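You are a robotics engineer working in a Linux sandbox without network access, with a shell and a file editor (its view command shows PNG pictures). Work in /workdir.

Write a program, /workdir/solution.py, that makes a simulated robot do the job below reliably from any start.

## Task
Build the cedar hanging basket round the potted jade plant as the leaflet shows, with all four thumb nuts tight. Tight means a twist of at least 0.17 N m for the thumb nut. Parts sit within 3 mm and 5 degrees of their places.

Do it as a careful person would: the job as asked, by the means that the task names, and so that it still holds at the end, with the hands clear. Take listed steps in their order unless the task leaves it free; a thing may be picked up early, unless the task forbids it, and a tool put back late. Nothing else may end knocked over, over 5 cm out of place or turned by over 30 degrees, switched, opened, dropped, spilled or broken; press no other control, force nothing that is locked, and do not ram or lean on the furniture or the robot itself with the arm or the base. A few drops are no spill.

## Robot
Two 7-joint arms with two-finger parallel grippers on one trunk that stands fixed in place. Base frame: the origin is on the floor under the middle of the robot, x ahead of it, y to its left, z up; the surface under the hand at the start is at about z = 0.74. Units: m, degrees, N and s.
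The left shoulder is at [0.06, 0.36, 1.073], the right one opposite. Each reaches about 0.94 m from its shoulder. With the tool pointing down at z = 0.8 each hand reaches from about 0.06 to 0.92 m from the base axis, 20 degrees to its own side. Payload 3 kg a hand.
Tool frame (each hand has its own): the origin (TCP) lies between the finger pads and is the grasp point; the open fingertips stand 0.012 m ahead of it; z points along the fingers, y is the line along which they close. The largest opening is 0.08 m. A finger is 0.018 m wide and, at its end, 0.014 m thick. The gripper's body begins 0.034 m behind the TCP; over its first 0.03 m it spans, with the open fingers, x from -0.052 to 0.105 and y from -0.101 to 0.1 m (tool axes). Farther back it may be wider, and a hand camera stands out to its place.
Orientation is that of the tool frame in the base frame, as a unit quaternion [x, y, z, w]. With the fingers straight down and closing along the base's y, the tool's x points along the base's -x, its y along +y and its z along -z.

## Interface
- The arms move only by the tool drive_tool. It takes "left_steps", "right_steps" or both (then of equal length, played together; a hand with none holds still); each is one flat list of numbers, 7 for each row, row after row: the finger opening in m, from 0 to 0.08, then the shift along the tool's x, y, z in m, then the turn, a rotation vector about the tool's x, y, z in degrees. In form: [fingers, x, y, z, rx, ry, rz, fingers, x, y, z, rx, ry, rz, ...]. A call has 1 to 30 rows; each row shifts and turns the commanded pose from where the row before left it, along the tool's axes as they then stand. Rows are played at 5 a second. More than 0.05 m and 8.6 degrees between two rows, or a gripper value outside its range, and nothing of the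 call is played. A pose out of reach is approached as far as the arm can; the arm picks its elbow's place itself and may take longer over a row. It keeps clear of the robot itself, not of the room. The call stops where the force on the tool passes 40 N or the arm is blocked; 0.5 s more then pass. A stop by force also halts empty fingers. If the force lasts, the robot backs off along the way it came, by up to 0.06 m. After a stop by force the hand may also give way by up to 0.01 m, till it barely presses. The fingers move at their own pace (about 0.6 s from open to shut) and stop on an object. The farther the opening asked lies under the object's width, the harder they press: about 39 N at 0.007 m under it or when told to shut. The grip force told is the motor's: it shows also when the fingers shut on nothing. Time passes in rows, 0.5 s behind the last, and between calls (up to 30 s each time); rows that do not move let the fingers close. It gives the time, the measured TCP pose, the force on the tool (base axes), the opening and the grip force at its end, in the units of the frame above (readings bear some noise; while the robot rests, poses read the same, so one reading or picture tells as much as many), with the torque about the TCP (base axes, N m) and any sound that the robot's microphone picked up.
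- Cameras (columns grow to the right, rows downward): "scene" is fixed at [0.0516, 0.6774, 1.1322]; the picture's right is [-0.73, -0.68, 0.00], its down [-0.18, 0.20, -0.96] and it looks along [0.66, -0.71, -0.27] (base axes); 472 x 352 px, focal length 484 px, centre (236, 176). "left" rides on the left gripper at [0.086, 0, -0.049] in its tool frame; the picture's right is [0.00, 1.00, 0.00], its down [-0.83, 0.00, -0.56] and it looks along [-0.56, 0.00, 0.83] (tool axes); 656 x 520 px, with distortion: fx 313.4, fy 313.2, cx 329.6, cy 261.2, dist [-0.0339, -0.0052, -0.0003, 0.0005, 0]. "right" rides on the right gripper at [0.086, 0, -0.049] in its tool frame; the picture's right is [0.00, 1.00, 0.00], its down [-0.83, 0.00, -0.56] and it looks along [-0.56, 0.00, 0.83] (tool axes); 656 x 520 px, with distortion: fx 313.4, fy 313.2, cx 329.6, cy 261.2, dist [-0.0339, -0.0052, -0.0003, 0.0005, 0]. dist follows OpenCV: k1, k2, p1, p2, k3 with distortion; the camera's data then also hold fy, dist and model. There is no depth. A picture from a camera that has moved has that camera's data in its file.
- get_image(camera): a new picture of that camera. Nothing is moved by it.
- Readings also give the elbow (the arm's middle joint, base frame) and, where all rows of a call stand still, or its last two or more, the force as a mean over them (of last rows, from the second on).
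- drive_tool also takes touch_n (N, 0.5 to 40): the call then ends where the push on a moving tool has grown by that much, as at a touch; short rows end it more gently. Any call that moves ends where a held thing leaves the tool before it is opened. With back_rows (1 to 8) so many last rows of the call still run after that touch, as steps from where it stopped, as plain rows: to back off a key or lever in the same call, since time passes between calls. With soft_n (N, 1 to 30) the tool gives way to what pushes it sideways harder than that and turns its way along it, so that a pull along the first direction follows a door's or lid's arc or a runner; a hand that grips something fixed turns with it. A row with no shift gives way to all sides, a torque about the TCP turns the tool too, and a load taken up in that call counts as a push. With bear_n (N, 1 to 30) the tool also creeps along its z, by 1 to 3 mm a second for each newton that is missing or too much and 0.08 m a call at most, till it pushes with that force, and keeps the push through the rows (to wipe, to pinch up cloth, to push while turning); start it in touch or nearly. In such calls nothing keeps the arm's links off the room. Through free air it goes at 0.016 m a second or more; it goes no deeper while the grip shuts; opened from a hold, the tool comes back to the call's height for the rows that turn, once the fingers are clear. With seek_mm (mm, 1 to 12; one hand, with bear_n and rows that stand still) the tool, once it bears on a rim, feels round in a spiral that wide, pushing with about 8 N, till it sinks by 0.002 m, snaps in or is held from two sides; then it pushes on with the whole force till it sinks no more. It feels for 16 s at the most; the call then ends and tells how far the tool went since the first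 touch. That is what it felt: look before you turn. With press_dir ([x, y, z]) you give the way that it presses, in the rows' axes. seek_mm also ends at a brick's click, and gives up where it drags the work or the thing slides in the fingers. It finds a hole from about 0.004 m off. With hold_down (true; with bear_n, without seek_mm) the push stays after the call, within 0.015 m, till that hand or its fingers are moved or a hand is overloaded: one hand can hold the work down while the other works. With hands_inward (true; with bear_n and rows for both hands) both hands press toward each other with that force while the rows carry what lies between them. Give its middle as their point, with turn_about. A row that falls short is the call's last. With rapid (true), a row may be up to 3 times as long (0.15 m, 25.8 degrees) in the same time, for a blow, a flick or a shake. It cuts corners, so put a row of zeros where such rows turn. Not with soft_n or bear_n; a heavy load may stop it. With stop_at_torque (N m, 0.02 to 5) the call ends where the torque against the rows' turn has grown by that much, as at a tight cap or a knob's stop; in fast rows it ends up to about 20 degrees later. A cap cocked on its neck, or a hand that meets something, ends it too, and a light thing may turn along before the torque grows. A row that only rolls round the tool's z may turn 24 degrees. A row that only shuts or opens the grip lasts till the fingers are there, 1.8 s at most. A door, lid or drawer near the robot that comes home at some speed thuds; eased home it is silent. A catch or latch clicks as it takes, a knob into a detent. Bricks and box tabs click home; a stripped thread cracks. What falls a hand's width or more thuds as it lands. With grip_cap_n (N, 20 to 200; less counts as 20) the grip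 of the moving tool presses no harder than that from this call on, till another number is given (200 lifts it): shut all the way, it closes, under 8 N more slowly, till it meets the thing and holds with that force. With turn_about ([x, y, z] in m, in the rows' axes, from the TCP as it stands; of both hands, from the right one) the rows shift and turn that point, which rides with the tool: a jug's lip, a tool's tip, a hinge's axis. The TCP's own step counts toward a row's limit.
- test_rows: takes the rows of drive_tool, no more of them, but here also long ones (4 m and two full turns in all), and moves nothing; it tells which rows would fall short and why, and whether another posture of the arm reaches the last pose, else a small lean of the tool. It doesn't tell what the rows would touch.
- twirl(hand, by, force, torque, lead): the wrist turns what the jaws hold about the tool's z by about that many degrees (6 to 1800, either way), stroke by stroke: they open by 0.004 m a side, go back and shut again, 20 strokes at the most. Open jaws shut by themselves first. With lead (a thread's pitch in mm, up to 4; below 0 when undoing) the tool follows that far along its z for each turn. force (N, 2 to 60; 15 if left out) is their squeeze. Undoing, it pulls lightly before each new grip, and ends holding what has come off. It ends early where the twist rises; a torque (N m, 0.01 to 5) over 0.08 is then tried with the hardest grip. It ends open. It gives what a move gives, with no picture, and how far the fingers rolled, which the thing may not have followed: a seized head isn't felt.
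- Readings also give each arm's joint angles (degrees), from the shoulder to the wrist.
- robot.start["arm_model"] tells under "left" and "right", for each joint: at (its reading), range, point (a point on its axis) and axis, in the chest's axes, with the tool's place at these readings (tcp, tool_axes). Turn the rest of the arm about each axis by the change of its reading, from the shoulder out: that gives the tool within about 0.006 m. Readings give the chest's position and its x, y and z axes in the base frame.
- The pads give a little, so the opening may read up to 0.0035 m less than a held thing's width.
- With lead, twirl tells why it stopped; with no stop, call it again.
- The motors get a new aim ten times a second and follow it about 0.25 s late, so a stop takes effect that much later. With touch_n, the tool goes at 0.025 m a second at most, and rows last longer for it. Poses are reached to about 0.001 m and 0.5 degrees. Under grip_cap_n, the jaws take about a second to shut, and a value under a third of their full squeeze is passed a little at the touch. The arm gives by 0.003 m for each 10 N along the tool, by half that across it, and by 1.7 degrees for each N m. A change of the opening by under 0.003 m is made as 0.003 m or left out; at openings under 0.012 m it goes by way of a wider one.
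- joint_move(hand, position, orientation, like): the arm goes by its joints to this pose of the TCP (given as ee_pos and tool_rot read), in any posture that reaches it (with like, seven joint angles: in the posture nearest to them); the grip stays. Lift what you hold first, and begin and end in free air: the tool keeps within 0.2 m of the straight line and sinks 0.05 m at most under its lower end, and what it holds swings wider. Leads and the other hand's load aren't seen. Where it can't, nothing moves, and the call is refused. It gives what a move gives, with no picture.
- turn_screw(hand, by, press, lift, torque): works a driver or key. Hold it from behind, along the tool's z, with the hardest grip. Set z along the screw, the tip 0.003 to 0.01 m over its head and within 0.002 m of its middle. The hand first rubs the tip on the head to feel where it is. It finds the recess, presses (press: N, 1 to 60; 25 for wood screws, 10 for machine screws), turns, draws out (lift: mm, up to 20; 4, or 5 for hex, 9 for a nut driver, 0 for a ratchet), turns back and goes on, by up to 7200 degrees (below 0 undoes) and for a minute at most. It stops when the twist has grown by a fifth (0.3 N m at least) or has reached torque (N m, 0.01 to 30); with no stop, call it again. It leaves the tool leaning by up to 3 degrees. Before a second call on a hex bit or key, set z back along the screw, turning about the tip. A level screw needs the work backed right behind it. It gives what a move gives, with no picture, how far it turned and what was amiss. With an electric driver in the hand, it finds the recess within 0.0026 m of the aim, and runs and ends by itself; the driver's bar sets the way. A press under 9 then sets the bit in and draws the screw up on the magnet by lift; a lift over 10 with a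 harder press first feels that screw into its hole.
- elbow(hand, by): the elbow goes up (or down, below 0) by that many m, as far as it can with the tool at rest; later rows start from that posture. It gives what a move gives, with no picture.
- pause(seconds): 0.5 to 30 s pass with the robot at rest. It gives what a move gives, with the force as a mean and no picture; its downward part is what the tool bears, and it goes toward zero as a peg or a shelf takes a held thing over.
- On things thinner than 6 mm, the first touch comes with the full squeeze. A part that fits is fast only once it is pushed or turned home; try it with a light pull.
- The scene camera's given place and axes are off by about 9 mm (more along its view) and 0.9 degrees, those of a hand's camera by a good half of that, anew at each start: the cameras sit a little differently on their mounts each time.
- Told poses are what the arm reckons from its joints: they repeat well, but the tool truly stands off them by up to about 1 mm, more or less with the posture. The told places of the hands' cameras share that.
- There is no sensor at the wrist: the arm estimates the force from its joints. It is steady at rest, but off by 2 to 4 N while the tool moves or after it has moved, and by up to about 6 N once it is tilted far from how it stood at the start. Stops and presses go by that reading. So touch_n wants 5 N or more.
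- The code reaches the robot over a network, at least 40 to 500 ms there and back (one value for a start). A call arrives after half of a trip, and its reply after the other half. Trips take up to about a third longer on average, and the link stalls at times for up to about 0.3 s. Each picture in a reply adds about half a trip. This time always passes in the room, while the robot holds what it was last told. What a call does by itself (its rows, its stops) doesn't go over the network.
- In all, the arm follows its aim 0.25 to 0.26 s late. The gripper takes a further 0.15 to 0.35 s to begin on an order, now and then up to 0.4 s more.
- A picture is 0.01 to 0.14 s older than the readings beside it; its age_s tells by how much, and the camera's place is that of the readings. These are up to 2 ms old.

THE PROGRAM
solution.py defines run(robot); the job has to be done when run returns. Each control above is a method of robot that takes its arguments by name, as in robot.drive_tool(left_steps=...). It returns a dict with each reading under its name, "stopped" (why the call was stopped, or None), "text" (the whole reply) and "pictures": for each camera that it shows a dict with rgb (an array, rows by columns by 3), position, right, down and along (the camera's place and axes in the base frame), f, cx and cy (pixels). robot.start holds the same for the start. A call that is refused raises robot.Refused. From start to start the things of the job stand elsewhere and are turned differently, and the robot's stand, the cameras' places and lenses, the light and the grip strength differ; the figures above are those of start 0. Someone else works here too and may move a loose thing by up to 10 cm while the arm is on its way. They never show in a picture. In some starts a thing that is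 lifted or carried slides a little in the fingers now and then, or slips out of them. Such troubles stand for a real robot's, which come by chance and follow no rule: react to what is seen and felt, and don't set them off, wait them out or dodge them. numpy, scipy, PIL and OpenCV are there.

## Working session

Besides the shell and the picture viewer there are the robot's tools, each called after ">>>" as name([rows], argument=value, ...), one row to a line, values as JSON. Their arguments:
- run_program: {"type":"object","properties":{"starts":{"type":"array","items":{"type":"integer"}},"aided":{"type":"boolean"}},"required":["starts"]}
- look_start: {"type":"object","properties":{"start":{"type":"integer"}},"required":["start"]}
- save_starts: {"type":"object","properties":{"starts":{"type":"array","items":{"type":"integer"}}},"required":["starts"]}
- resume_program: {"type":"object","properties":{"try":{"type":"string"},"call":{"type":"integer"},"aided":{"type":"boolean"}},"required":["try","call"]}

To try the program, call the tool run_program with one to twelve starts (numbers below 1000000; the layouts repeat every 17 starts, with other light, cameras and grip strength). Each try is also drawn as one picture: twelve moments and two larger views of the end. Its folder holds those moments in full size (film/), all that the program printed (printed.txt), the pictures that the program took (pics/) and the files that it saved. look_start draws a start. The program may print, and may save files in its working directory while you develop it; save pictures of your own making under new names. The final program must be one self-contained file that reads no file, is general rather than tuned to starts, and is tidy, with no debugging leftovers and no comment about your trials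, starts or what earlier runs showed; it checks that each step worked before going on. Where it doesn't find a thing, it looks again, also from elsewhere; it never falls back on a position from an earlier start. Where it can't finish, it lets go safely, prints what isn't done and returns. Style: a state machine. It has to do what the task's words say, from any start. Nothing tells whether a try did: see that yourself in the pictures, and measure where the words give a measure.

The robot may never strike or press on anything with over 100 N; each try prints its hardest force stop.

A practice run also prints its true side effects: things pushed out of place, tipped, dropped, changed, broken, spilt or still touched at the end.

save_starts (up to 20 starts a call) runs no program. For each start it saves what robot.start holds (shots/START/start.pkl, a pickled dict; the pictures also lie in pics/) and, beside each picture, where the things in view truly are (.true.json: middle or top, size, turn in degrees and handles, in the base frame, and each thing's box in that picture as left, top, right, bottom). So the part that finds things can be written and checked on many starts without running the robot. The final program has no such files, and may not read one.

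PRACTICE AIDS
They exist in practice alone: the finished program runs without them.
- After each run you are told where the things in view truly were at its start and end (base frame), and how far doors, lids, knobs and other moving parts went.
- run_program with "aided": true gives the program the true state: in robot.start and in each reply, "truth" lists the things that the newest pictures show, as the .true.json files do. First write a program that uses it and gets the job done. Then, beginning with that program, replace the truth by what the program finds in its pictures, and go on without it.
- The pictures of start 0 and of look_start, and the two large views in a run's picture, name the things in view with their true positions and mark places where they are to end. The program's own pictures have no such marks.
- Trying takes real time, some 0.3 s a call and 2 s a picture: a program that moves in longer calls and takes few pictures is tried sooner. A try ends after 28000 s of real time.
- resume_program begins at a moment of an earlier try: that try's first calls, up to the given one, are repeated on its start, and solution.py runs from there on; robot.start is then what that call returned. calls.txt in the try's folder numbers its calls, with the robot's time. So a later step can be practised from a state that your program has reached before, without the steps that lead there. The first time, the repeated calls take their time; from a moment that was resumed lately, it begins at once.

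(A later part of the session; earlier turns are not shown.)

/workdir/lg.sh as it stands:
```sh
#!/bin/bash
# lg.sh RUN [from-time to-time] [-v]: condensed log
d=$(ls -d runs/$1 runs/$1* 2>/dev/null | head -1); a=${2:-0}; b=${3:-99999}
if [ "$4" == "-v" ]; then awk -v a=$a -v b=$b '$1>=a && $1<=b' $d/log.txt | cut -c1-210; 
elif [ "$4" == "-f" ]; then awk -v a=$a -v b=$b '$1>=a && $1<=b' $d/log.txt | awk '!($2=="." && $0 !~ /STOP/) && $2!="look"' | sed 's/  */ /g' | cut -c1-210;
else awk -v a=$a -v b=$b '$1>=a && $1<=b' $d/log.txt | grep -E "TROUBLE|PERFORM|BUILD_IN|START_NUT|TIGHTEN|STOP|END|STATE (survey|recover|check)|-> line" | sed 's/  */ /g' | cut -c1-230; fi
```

View /workdir/v/m.png

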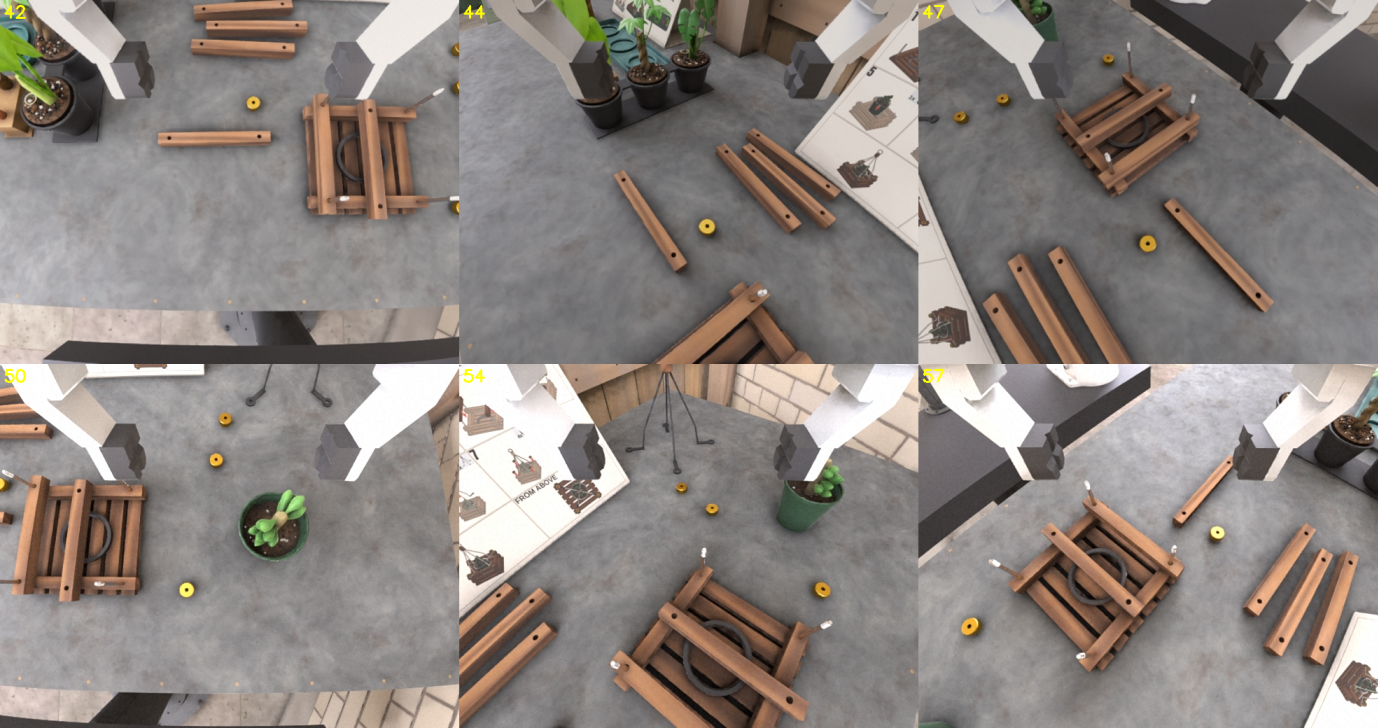

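```bash
cd /workdir
cat t_fore.py fk.py; ./lg.sh 029_start11 660 720 -v | grep " \. " | sed 's/  */ /g' | cut -c1-200; ls runs/029_start11/film
```

```text
from fk import *
np.set_printoptions(precision=3,suppress=True)
for st in (0,10,11):
    d='runs/026_start%d'%st
    S=pickle.load(open(sorted(glob.glob(d+'/s*.pkl'))[0],'rb'))['start']
    L=open(d+'/log.txt').read().split('\n'); seen=0
    for i,l in enumerate(L):
        if ('leant' in l or 'blocked' in l) and ' . ' in l:
            nxt=L[i+1]
            if ' look ' not in nxt: continue
            v=load_view(d+'/v%03d.pkl'%int(nxt.split()[2]))
            T=[t for t in v.truth if t['name']=='basket floor']
            if not T: continue
            t=T[0]; H=[x for x in v.truth if x['name']=='basket hanger']
            yaw=H[0]['yaw'] if H else t['yaw']
            q=[float(x) for x in re.search(r'q \[([^]]*)\]',l).group(1).split()]
            h='left' if l.split()[3]=='l' else 'right'
            p,a,tool=fk(S,h,q); p=p+(v.tool.p-tool.p)
            back=a[4]*np.sign(a[4]@(p[3]-p[5])); hinge=a[5]*np.sign(a[5]@heading(bearing(p[5]-p[1])+90))*(-1 if h=='left' else 1)
            low=np.cross(hinge,back); low*=-np.sign(low[2])
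            W=Pose(p[5],np.stack([back,low,hinge],1))
            hp=flat_pose(*t['centre'][:2],0.74+STACK_TOP,yaw)
            pts=W.inverse()(hp(HANGER.cloud[HANGER.cloud[:,2]>0.15]))
            dist=np.hypot(np.minimum(pts[:,0],0),pts[:,1])
            k=np.argsort(dist)[:1]
            print(st,l.split()[0],re.search(r"up to (\d+)|blocked",l).group(0),'top',W.inverse()(hp(np.array([0,0,.243]))),'hub',W.inverse()(hp(np.array([0,0,.208]))),'near',pts[k],'maxz %.3f minz %.3f'%(pts[dist<.06,2].max() if (dist<.06).any() else 0,pts[dist<.06,2].min() if (dist<.06).any() else 0))
from dev import *
def fk(start,h,q):
    m=start['arm_model'][h]; chest=Pose(start["chest position"], np.array(start["chest axes"], float).T)
    T=Pose([0,0,0]); pts=[];axs=[]
    for i in range(7):
        p=np.array(m['point'][i]);a=unit(np.array(m['axis'][i],float))
        pts.append(chest(T(p))); axs.append(chest.R@T.R@a)
        R=rotation(a*np.radians(q[i]-m['at'][i])); T=T@Pose(p-R@p,R)
    return np.array(pts),np.array(axs),chest@T@Pose(m['tcp'],np.array(m['tool_axes'],float).T)
if __name__=="__main__":
    np.set_printoptions(precision=3,suppress=True)
    s=pickle.load(open('shots/9/start.pkl','rb'))
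    print(s['chest position'],s['chest axes'], s['arm_model']['right'])
    for q in ([31,-39,-30,151,-20,62,-6],[28,-38,-27,151,-18,62,-7],[22,-40,-24,152,-16,64,-8],[14,-43,-20,150,-14,70,-7],[8,-48,-20,146,-15,80,-3],[2,-47,-16,146,-12,80,-7]):
        p,a,t=fk(s,'right',q); print(p[2],p[3],a[3],p[5],a[5],t.p)
 662.7 . 338 r [ 0.4197 -0.18 0.7571] yaw 80.1 tilt 26.4 F [-0.1 1.9 2.1] Tz -0.10 w 0.0355 g0 q [ 19 22 8 146 101 18 -153] el 0.03 
 664.7 . 340 r [ 0.4197 -0.18 0.7572] yaw 80.1 tilt 26.4 F [0. 1.5 1.9] Tz -0.08 w 0.024 g41 q [ 19 22 8 146 101 18 -153] el 0.03 
 667.0 . 341 r [ 0.4194 -0.1798 0.7766] yaw 80.1 tilt 26.4 F [-1.1 0.9 0.5] Tz -0.02 w 0.024 g40 q [ 19 18 8 148 97 18 -148] el 0.03 
 671.0 . 343 r [ 0.6169 -0.1435 0.896 ] yaw 97.6 tilt 25.6 F [0.9 1.3 0.8] Tz -0.05 w 0.024 g40 q [ 14 22 3 118 37 43 -110] el 0.01 
 672.5 . 344 r [ 0.6162 -0.1434 0.8798] yaw 97.8 tilt 25.8 F [ 0.9 1.1 -0.1] Tz 0.09 w 0.024 g40 q [ 13 24 4 118 38 41 -111] el 0.01 
 675.3 . 346 r [ 0.6521 -0.1379 0.8676] yaw 98.0 tilt 27.1 F [0.9 1.1 1.3] Tz 0.15 w 0.024 g40 q [ 12 30 4 110 38 43 -111] el 0.01 
 677.8 . 348 r [ 0.651 -0.1388 0.8685] yaw 97.9 tilt 25.7 F [2.2 1. 1.2] Tz 0.04 w 0.024 g40 q [ 13 30 3 110 36 43 -110] el 0.01 
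 681.2 . 350 r [ 0.6509 -0.1394 0.8577] yaw 97.9 tilt 25.7 F [0.8 1.2 4.3] Tz -0.01 w 0.024 g40 q [ 13 31 4 110 37 42 -110] el 0.01 
 683.8 . 352 r [ 0.6505 -0.1385 0.876 ] yaw 97.9 tilt 25.7 F [0.6 0.7 1.9] Tz -0.26 w 0.0348 g0 q [ 13 29 4 110 36 43 -109] el 0.01 
 685.5 . 353 r [ 0.651 -0.1383 0.9169] yaw 97.9 tilt 25.7 F [1.6 1.6 1.7] Tz -0.06 w 0.0348 g0 q [ 13 24 3 110 34 47 -106] el 0.01 
 687.9 . 355 r [ 0.6513 -0.1392 0.9167] yaw 97.9 tilt 25.7 F [1.4 1.8 1.6] Tz 0.01 w 0.0348 g0 q [ 13 25 3 110 34 47 -106] el 0.01 
 692.5 . 357 r [ 0.6511 -0.1386 0.858 ] yaw 98.0 tilt 26.4 F [ 1.9 -0.5 2.2] Tz 0.12 w 0.0348 g0 q [ 13 31 3 110 38 42 -112] el 0.01 
 696.4 . 359 r [ 0.6505 -0.1382 0.8523] yaw 130.6 tilt 26.0 F [1.8 0.3 2.7] Tz -0.08 w 0.0242 g40 q [ 10 37 5 98 24 59 -130] el -0.00 
 699.1 . 360 r [ 0.6498 -0.1388 0.8529] yaw 65.1 tilt 26.1 F [-0.6 3.2 2.5] Tz 0.11 w 0.024 g40 q [ 18 28 3 118 50 22 -90] el 0.02 {'the right forearm leant on something, up to 10 N': ''} 
 703.1 . 361 r [ 0.6502 -0.139 0.8519] yaw 130.5 tilt 26.1 F [0.6 0.4 1.5] Tz 0.27 w 0.024 g40 q [ 11 37 5 98 24 59 -131] el -0.00 {'the right forearm leant on something, up to 6 N': ''} 
 705.8 . 362 r [ 0.6502 -0.1388 0.8525] yaw 65.3 tilt 26.0 F [-0.6 3.5 3.8] Tz -0.17 w 0.024 g40 q [ 18 28 2 118 50 22 -90] el 0.02 {'the right forearm leant on something, up to 10 N': ''} 
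 710.0 . 363 r [ 0.6499 -0.1391 0.8518] yaw 130.3 tilt 26.0 F [0.1 0.2 0.9] Tz -0.01 w 0.024 g40 q [ 11 37 4 98 24 59 -130] el -0.00 {'the right forearm leant on something, up to 5 N': ''} 
 712.7 . 364 r [ 0.65 -0.1393 0.8517] yaw 65.6 tilt 26.0 F [1.4 1. 1.4] Tz -0.15 w 0.024 g40 q [ 17 28 4 118 49 22 -90] el 0.02 
 717.2 . 365 r [ 0.6503 -0.1392 0.852 ] yaw 130.6 tilt 26.1 F [1.1 0.4 0.7] Tz 0.06 w 0.0238 g40 q [ 10 37 6 98 23 59 -130] el -0.01 
 719.9 . 366 r [ 0.6501 -0.1395 0.8519] yaw 65.3 tilt 26.1 F [1. 1.7 1.2] Tz -0.17 w 0.0238 g40 q [ 17 28 4 118 50 22 -90] el 0.02 
00_0s.png
01_58s.png
02_113s.png
03_184s.png
04_291s.png
05_408s.png
06_627s.png
07_822s.png
08_1018s.png
09_1262s.png
10_1481s.png
11_1781s.png
```

```bash
cd /workdir; wc -l src/*.py; ls runs | tail -20
```

```text
   109 src/10_core.py
   252 src/12_shapes.py
   131 src/15_view.py
   105 src/16_fit.py
   109 src/17_calib.py
   196 src/18_find.py
   161 src/20_arm.py
    94 src/22_room.py
   125 src/24_grips.py
   415 src/26_world.py
   369 src/30_skills.py
   171 src/40_job.py
    28 src/x_arm0.py
    15 src/x_e1.py
    50 src/x_e2.py
    13 src/x_e3.py
    33 src/x_e4.py
    33 src/x_exp.py
   111 src/x_log.py
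     1 src/x_opt.py
    10 src/x_util.py
  2531 total
018_start37
019_start37
020_start37
021_start37
022_start37
023_start37
024_start37
025_start37
026_start0
026_start10
026_start11
026_start9
027_start9
028_start10
029_start0
029_start10
029_start11
029_start15
029_start8
029_start9
```

```bash
cd /workdir; cat src/10_core.py src/12_shapes.py src/15_view.py
```

```text
from collections import namedtuple
from enum import Enum
from functools import lru_cache
from itertools import islice, product

import cv2
import numpy as np
from scipy import ndimage
from scipy.optimize import least_squares
from scipy.spatial.transform import Rotation

HANDS = ("left", "right")
UP = np.array([0.0, 0.0, 1.0])
DOWN = np.diag([-1.0, 1.0, -1.0])     # tool axes: fingers down, camera on the robot's side
OPEN = 0.08


# ---------------------------------------------------------------- poses

def spin(axis, degrees):
    """Rotation matrix about the x, y or z axis."""
    c, s = np.cos(np.radians(degrees)), np.sin(np.radians(degrees))
    i, j = {"x": (1, 2), "y": (2, 0), "z": (0, 1)}[axis]
    R = np.eye(3)
    R[i, i], R[i, j], R[j, i], R[j, j] = c, -s, s, c
    return R


def rotation(vector):
    return cv2.Rodrigues(np.asarray(vector, float).reshape(3, 1))[0]


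def rotvec(R):
    return Rotation.from_matrix(R).as_rotvec()


def wrap(degrees, period=360.0):
    return (degrees + period / 2) % period - period / 2


def bearing(v):
    return float(np.degrees(np.arctan2(v[1], v[0])))


def heading(degrees):
    return spin("z", degrees)[:, 0]


def unit(v):
    return v / np.maximum(np.linalg.norm(v, axis=-1, keepdims=True), 1e-12)


def cross(a, b):
    return np.array([a[1] * b[2] - a[2] * b[1], a[2] * b[0] - a[0] * b[2], a[0] * b[1] - a[1] * b[0]])


def at_height(p, z):
    return np.array([p[0], p[1], z])


def tool_axes(yaw, pitch=0.0, roll=0.0):
    """Fingers down, the camera on the side opposite to `yaw`; a positive pitch raises the camera."""
    return spin("z", yaw) @ spin("x", roll) @ spin("y", pitch) @ DOWN


class Pose:
    """A rigid frame: origin p and axes R."""

    def __init__(self, p, R=None):
        self.p = np.array(p, float)
        self.R = np.eye(3) if R is None else np.array(R, float)

    def __matmul__(self, other):
        return Pose(self.p + self.R @ other.p, self.R @ other.R)

    def __call__(self, points):
        return np.asarray(points) @ self.R.T + self.p

    def inverse(self):
        return Pose(-self.R.T @ self.p, self.R.T)

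    def shifted(self, shift):
        return Pose(self.p + shift, self.R)

    def raised(self, dz):
        return self.shifted(dz * UP)

    def nudged(self, twist):
        """Shifted and turned about its own origin, both along the outer axes."""
        return Pose(self.p + twist[:3], rotation(twist[3:]) @ self.R)

    def twist_to(self, other):
        return np.r_[other.p - self.p, rotvec(other.R @ self.R.T)]

    def gap(self, other):
        twist = self.twist_to(other)
        return np.linalg.norm(twist[:3]), np.degrees(np.linalg.norm(twist[3:]))

    @property
    def yaw(self):
        return bearing(self.R[:, 0])

    @property
    def tilt(self):
        return float(np.degrees(np.arccos(np.clip(self.R[2, 2], -1, 1))))


def flat_pose(x, y, z, yaw):
    return Pose([x, y, z], spin("z", yaw))


# ---------------------------------------------------------------- the things of the job

SLAT_SIDE = 0.02
ROD_OFFSET = 0.08                     # the rods stand at plus or minus this, both ways, from the floor's middle
ROD_TOP = 0.107
BOARD_TOP = 0.012
RAIL_TOP = 0.032
STACK_TOP = RAIL_TOP + 3 * SLAT_SIDE
EYE_THICKNESS = 0.003
NUT_HEIGHT = 0.016
CORNERS = ROD_OFFSET * np.array([[1.0, 1, 0], [-1, 1, 0], [-1, -1, 0], [1, -1, 0]])

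# For each material: the map in which it stands out, and by how much at least (grey levels; below 0 if darker).
CONTRASTS = {"wood": ("warm", 14), "brass": ("gold", 18), "pot": ("lush", 6), "steel": ("blue", 22),
             "iron": ("red", -10), "hole": ("red", -22), "soil": ("lush", -6)}


def box_surface(low, high, spacing=0.005):
    lines = [np.linspace(a, b, max(2, int(np.ceil((b - a) / spacing)) + 1)) for a, b in zip(low, high)]
    points = np.stack(np.meshgrid(*lines, indexing="ij"), -1).reshape(-1, 3)
    return points[((points == np.array(low)) | (points == np.array(high))).any(1)]


def circle(axis, count):
    """Unit vectors all round an axis."""
    first = unit(np.cross(axis, np.eye(3)[np.argmin(np.abs(axis))]))
    angles = np.linspace(0, 2 * np.pi, count, endpoint=False)[:, None]
    return np.cos(angles) * first + np.sin(angles) * np.cross(axis, first)


def middles(length, spacing):
    count = max(2, int(round(length / spacing)))
    return (np.arange(count)[:, None] + 0.5) / count


class Block:
    """A box along the axes of its thing."""

    def __init__(self, material, middle, size):
        self.material, self.middle, self.half = material, np.array(middle, float), np.array(size, float) / 2
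        points, along, faces = [], [], []
        for i, a, b in np.ndindex(3, 2, 2):
            normals = np.eye(3)[[(i + 1) % 3, (i + 2) % 3]] * [[2 * a - 1], [2 * b - 1]]
            steps = (2 * middles(2 * self.half[i], 0.007) - 1) * np.eye(3)[i]
            points.append(self.middle + (normals.sum(0) + steps) * self.half)
            along += [np.eye(3)[i]] * len(steps)
            faces += [normals] * len(steps)
        self.points, self.along, self.faces = np.vstack(points), np.array(along), np.array(faces)

    def surface(self):
        return box_surface(self.middle - self.half, self.middle + self.half, 0.007)

    def outline(self, eye):
        """Points on the outline as seen from `eye`, the way it runs there, and the way outward."""
        facing = np.einsum("nfi,ni->nf", self.faces, eye - self.points) > 0
        edge = facing[:, 0] != facing[:, 1]
        return self.points[edge], self.along[edge], self.faces[edge].sum(1)

    def depth(self, eye, rays):
        ends = (self.middle - eye + self.half * [[[-1]], [[1]]]) / rays
        enter, leave = ends.min(0).max(1), ends.max(0).min(1)
        return np.where((enter < leave) & (enter > 0), enter, np.inf)


class Bar:
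    """A cylinder or cone from a to b. Seen at a slope under `gloss`, its ends mirror the room and don't count as part of it."""

    def __init__(self, material, a, b, radius, end_radius=None, gloss=0.0):
        self.material, self.a, self.b, self.radius, self.gloss = material, np.array(a, float), np.array(b, float), radius, gloss
        self.length = np.linalg.norm(self.b - self.a)
        self.axis = (self.b - self.a) / self.length
        self.flare = 0.0 if end_radius is None else (end_radius - radius) / self.length
        self.round = circle(self.axis, int(np.clip(radius / 0.0005, 8, 48)))

    def skin(self, along, outward):
        return self.a + along * self.axis + (self.radius + self.flare * along) * outward

    def surface(self):
        along = np.linspace(0, self.length, int(self.length / 0.007) + 2)
        lids = [self.a + end * self.axis + share * (self.radius + self.flare * end) * self.round[::3]
                for end in (0, self.length) for share in np.arange(0, self.radius - 0.004, 0.008) / self.radius]
        return np.vstack([self.skin(s, self.round) for s in along] + lids)

    def outline(self, eye):
        height = (eye - self.a) @ self.axis
        across = eye - self.a - height * self.axis
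        limit = self.radius + self.flare * height
        parts = [(np.empty((0, 3)),) * 3]
        if abs(limit) < np.linalg.norm(across):
            cosine = limit / np.linalg.norm(across)
            along = middles(self.length, min(0.007, self.length / 5)) * self.length
            for sine in np.sqrt(1 - cosine ** 2) * np.array([-1, 1]):
                outward = cosine * unit(across) + sine * np.cross(self.axis, unit(across)) + 0 * along
                parts.append((self.skin(along, outward), self.axis + self.flare * outward, outward))
        if self.radius > 0.0025:
            for end, way in ((0.0, -1), (self.length, 1)):
                outward = self.round[(self.round @ across > limit) != (way * (height - end) > self.gloss * np.linalg.norm(across))]
                parts.append((self.skin(end, outward), np.cross(self.axis, outward), outward + way * self.axis))
        return [np.vstack(column) for column in zip(*parts)]

    def depth(self, eye, rays):
        offset = eye - self.a
        start, rate = offset @ self.axis, rays @ self.axis + 1e-12
        near, far = np.sort((np.array([[0], [self.length]]) - start) / rate, 0)
        radius = self.radius + self.flare * start
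        a = 1 - rate ** 2 * (1 + self.flare ** 2)
        b = rays @ offset - rate * (start + self.flare * radius)
        c = offset @ offset - start ** 2 - radius ** 2
        best = np.full(len(rays), np.inf)
        entry = (-b - np.sqrt(np.maximum(b * b - a * c, 0))) / np.where(np.abs(a) < 1e-9, 1e-9, a) + 1e-5
        for t in (np.clip(entry, near, far), near):
            best = np.where((a * t * t + 2 * b * t + c < 0) & (t > 0), t, best)
        return best


class Hole:
    """The mouth of a bore in a flat face."""
    material = "hole"

    def __init__(self, middle, normal, radius):
        self.middle, self.normal, self.radius = np.array(middle, float), np.array(normal, float), radius
        self.round = circle(self.normal, 16)

    def shown(self, eye):
        return np.full(len(self.round), unit(eye - self.middle) @ self.normal > 0.2)

    def outline(self, eye):
        outward = self.round[self.shown(eye)]
        return self.middle + self.radius * outward, np.cross(self.normal, outward), outward


class Brim(Hole):
    """The inner edge of the pot's rim; its near part stands out against the soil."""
    material = "soil"

    def __init__(self, middle, radius):
        super().__init__(middle, UP, radius)
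        self.round = circle(UP, 72)

    def shown(self, eye):
        return self.round @ unit(at_height(eye, 0)) > 0.85


def hoop(material, middle, axis, radius, thickness, count):
    points = np.array(middle) + radius * circle(np.array(axis, float), count)
    return [Bar(material, a, b, thickness / 2) for a, b in zip(points, np.roll(points, 1, 0))]


class Shape:
    """The form of a kind of thing, in its own frame."""

    def __init__(self, name, solids, holes=()):
        self.name, self.solids = name, solids
        self.marks = [part for part in solids if part.material in CONTRASTS] + list(holes)
        self.cloud = np.vstack([part.surface() for part in solids])
        self.low, self.high = self.cloud.min(0), self.cloud.max(0)
        self.middle = (self.low + self.high) / 2
        self.radius = np.linalg.norm(self.cloud - self.middle, axis=1).max()
        self.tall = self.high[2] - self.low[2] > 0.05


def floor_shape():
    solids = [Block(material, (0, y, (low + high) / 2), (0.199, 0.024, high - low)) for y in np.linspace(-0.08, 0.08, 6)
              for material, low, high in (("shade", 0, BOARD_TOP - 0.0005), ("wood", BOARD_TOP - 0.0005, BOARD_TOP))]
    solids += [Block("wood", (x, 0, RAIL_TOP - SLAT_SIDE / 2), (SLAT_SIDE, 0.2, SLAT_SIDE)) for x in (-0.08, 0.08)]
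    solids += hoop("ring", (0, 0, BOARD_TOP + 0.004), UP, 0.045, 0.008, 10)
    for corner in CORNERS:
        solids += [Bar("shank", corner + RAIL_TOP * UP, corner + 0.093 * UP, 0.003),
                   Bar("steel", corner + 0.093 * UP, corner + 0.102 * UP, 0.0031),
                   Bar("steel", corner + 0.102 * UP, corner + ROD_TOP * UP, 0.0031, 0.0022)]
    return Shape("floor", solids)


def hanger_shape():
    solids = [Bar("wood", 0.172 * UP, 0.208 * UP, 0.013)] + hoop("loop", 0.2245 * UP, (0, 1, 0), 0.0165, 0.004, 10)
    for corner in CORNERS:
        bends = [r * unit(corner) + z * UP for r, z in ((0.102, 0.003), (0.075, 0.003), (0.066, 0.05), (0.007, 0.172))]
        solids += [Bar("iron", corner, corner + EYE_THICKNESS * UP, 0.0105), Bar("tab", bends[0], bends[1], 0.003)]
        solids += [Bar("iron", a, b, 0.0018) for a, b in zip(bends[1:], bends[2:])]
    return Shape("hanger", solids)


FLOOR = floor_shape()
HANGER = hanger_shape()
SLAT = Shape("slat", [Block("wood", (0, 0, 0), (0.2, SLAT_SIDE, SLAT_SIDE))],
             [Hole((x, 0, z * SLAT_SIDE / 2), z * UP, 0.00375) for x in (-ROD_OFFSET, ROD_OFFSET) for z in (-1, 1)])
NUT = Shape("nut", [Bar("brass", -0.008 * UP, -0.003 * UP, 0.0079), Bar("brass", -0.003 * UP, 0.0063 * UP, 0.0126),
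                    Bar("brass", 0.0063 * UP, 0.008 * UP, 0.0126, 0.0116, 0.27), Bar("mirror", 0.008 * UP, 0.00802 * UP, 0.0116)],
            [Hole(z * NUT_HEIGHT / 2 * UP, z * UP, 0.0032) for z in (-1, 1)])
PLANT = Shape("plant", [Bar("tub", 0 * UP, 0.0857 * UP, 0.0355, 0.046), Bar("pot", 0.0857 * UP, 0.0915 * UP, 0.0497),
                        Bar("trunk", 0.092 * UP, 0.14 * UP, 0.008)]
              + [Block("leaves", (0, y, 0.125), (0.036, 0.032, 0.062)) for y in (-0.028, 0.028)], [Brim(0.0915 * UP, 0.0466)])
KIT = {FLOOR: 1, SLAT: 6, PLANT: 1, HANGER: 1, NUT: 4}
NUT_TILTS = (67, 90)                  # a nut on its side lies at one of these


def lying(shape, axes, place, level):
    """The pose of a shape that has these axes and touches the table."""
    return Pose(at_height(place, level - (shape.cloud @ axes[2]).min()), axes)


def ways_to_lie(shape, pose, level):
    """The poses in which a part may have come to lie near a pose."""
    turn = spin("z", pose.yaw)
    ways = [(np.eye(3), 0.0)]
    if shape is SLAT:
        ways = product((np.eye(3), spin("x", 90)), np.arange(-0.096, 0.1, 0.012))
    if shape is NUT:
        ways += [(spin("y", 180), 0.0)] + [(spin("z", yaw) @ spin("y", tilt), 0.0) for tilt in NUT_TILTS for yaw in range(0, 360, 30)]
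    return [lying(shape, turn @ axes, pose.p + along * turn[:, 0], level) for axes, along in ways]


class Thing:
    """A part of the kit. It rides on its base: the floor once it is built in, an arm while it is held."""

    def __init__(self, shape, pose, base=None):
        self.shape, self.base = shape, base
        self.pose = pose

    @property
    def pose(self):
        return self.base.pose @ self.place if self.base else self.place

    @pose.setter
    def pose(self, pose):
        self.place = self.base.pose.inverse() @ pose if self.base else pose

    def rest_on(self, base):
        pose, self.base = self.pose, base
        self.pose = pose

    def slats(self, scene):
        """The slats that ride on it."""
        return [other for other in scene if other.base is self and other.shape is SLAT]

    @property
    def loose(self):
        return self.base is None and self.shape is not FLOOR

    @property
    def upright(self):
        return self.pose.tilt < 30

    @property
    def middle(self):
        return self.pose(self.shape.middle)

    @property
    def cloud(self):
        return self.pose(self.shape.cloud)


# ---------------------------------------------------------------- cameras

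BLENDS = {"red": (1, 0, 0), "blue": (0, 0, 1), "warm": (1, 0, -1), "gold": (0, 1, -1), "lush": (-1.3, 1, 0)}


def camera_axes(picture):
    return Rotation.from_matrix(np.stack([picture["right"], picture["down"], picture["along"]], 1)).as_matrix()


class Lens:
    """What stays the same for a hand's camera: its mount in the tool frame and its colour cast."""

    def __init__(self, picture, tool):
        self.mount = tool.inverse() @ Pose(picture["position"], camera_axes(picture))
        self.told_axes = self.mount.R
        self.balance = np.ones(3, np.float32)

    def balance_on(self, views):
        """Takes the commonest colour, that of the table, for grey."""
        pixels = np.vstack([view.rgb[20:340:6, 20:-20:6].reshape(-1, 3) for view in views]) + 4.0
        tints = np.log(pixels / pixels[:, 1:2])
        tint = np.median(tints, 0)
        for _ in range(4):
            tint = np.median(tints[np.abs(tints - tint).max(1) < 0.06], 0)
        self.balance = np.exp(-tint).astype(np.float32)


class View:
    """A picture of a hand's camera, with projection and maps of the materials in it."""

    def __init__(self, picture, tool, opening, lens):
        self.rgb = np.asarray(picture["rgb"])
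        self.lens, self.opening, self.told = lens, opening, tool
        self.axes = camera_axes(picture)
        self.focal = np.array([picture["f"], picture.get("fy", picture["f"])], float)
        self.centre = np.array([picture["cx"], picture["cy"]], float) - 0.5
        self.dist = np.array(picture.get("dist", np.zeros(5)), float)
        self.size = np.array(self.rgb.shape[1::-1])
        self.maps, self.held = {}, []

    @property
    def tool(self):
        return Pose(self.told.p, self.axes @ self.lens.told_axes.T)

    @property
    def camera(self):
        return self.tool @ self.lens.mount

    def distort(self, x, y):
        k1, k2, p1, p2, k3 = self.dist
        r = x * x + y * y
        gain = 1 + r * (k1 + r * (k2 + r * k3))
        return x * gain + 2 * p1 * x * y + p2 * (r + 2 * x * x), y * gain + p1 * (r + 2 * y * y) + 2 * p2 * x * y

    def project(self, points):
        camera = self.camera
        q = (np.asarray(points) - camera.p) @ camera.R
        depth = np.maximum(q[..., 2], 1e-4)
        x, y = self.distort(np.clip(q[..., 0] / depth, -1.4, 1.4), np.clip(q[..., 1] / depth, -1.4, 1.4))
        return np.stack([x, y], -1) * self.focal + self.centre

    def rays(self, pixels):
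        wanted = (np.asarray(pixels, float) - self.centre) / self.focal
        flat = wanted.copy()
        for _ in range(6):
            flat += wanted - np.stack(self.distort(flat[..., 0], flat[..., 1]), -1)
        return np.concatenate([flat, np.ones_like(flat[..., :1])], -1) @ self.camera.R.T

    def on_plane(self, pixels, z):
        rays, eye = self.rays(pixels), self.camera.p
        return eye + rays * (z - eye[2]) / np.minimum(rays[..., 2:], -1e-6)

    def sample(self, name, pixels):
        """A map's values at pixel places (an array of rows by columns by 2); zero outside the picture."""
        pixels = np.asarray(pixels, np.float32)
        if not pixels.size:
            return pixels[..., 0]
        return cv2.remap(self.map(name), pixels[..., 0], pixels[..., 1], cv2.INTER_LINEAR)

    def at(self, name, points):
        return self.sample(name, self.project(points)[None])[0]

    def map(self, name):
        if name not in self.maps:
            self.maps[name] = np.ascontiguousarray(self.compute(name), np.float32)
        return self.maps[name]

    def compute(self, name):
        if name == "open":
            return self.unhidden()
        colour = self.rgb * self.lens.balance
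        if name in BLENDS:
            return colour @ np.float32(BLENDS[name])
        red, green, blue = np.moveaxis(cv2.GaussianBlur(colour, (0, 0), 0.8) + 4, -1, 0)
        ruddy, yellow = np.log(red / green), np.log(green / blue)
        if name == "wood":
            return (ruddy > 0.13) & (yellow > 0.03) & (yellow < 0.22 + 0.9 * ruddy) & (red > 30)
        if name == "brass":
            return (yellow > 0.3 + 0.9 * np.maximum(ruddy, 0)) & (ruddy > -0.12) & (red > 40)
        if name == "green":
            return (ruddy < -0.16) & (yellow > 0.08)
        grey = (np.abs(ruddy) < 0.09) & (np.abs(yellow - 0.01) < 0.11)
        level = np.median(green[grey & (self.map("open") > 0)]) if grey.mean() > 0.02 else 120.0
        if name == "table":
            return grey & (green > 0.5 * level) & (green < 1.45 * level)
        if name == "white":
            return (np.abs(ruddy) < 0.14) & (np.abs(yellow) < 0.25) & (green > min(1.3 * level, 225))
        if name == "wire":
            return np.clip(cv2.medianBlur(np.clip(red, 0, 255).astype(np.uint8), 21) / red - 1, 0, 0.6) * (ruddy < 0.15)
        raise ValueError(name)

    def unhidden(self):
        """One where the hand's own fingers and body are not in the way."""
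        mask = np.zeros(self.rgb.shape[:2], np.uint8)
        mask[3:-3, 3:-3] = 1
        for low, high in finger_boxes(self.opening) + [((-0.02, -0.1, -0.045), (0.02, 0.1, -0.032))]:
            corners = self.tool(box_surface(np.array(low) - 0.001, np.array(high) + 0.001, 0.01))
            cv2.fillConvexPoly(mask, cv2.convexHull(self.project(corners).astype(np.int32)), 0)
        return mask


def finger_boxes(opening):
    """Boxes (low and high corner, tool frame) round both fingers."""
    boxes = []
    for inner, outer, top, bottom, half in ((0.0, 0.0145, -0.006, 0.012, 0.009), (0.0, 0.02, -0.014, -0.006, 0.0095),
                                            (0.009, 0.027, -0.034, -0.014, 0.0105)):
        inner, outer = inner + opening / 2, outer + opening / 2
        boxes += [((-half, inner, top), (half, outer, bottom)), ((-half, -outer, top), (half, -inner, bottom))]
    return boxes
```

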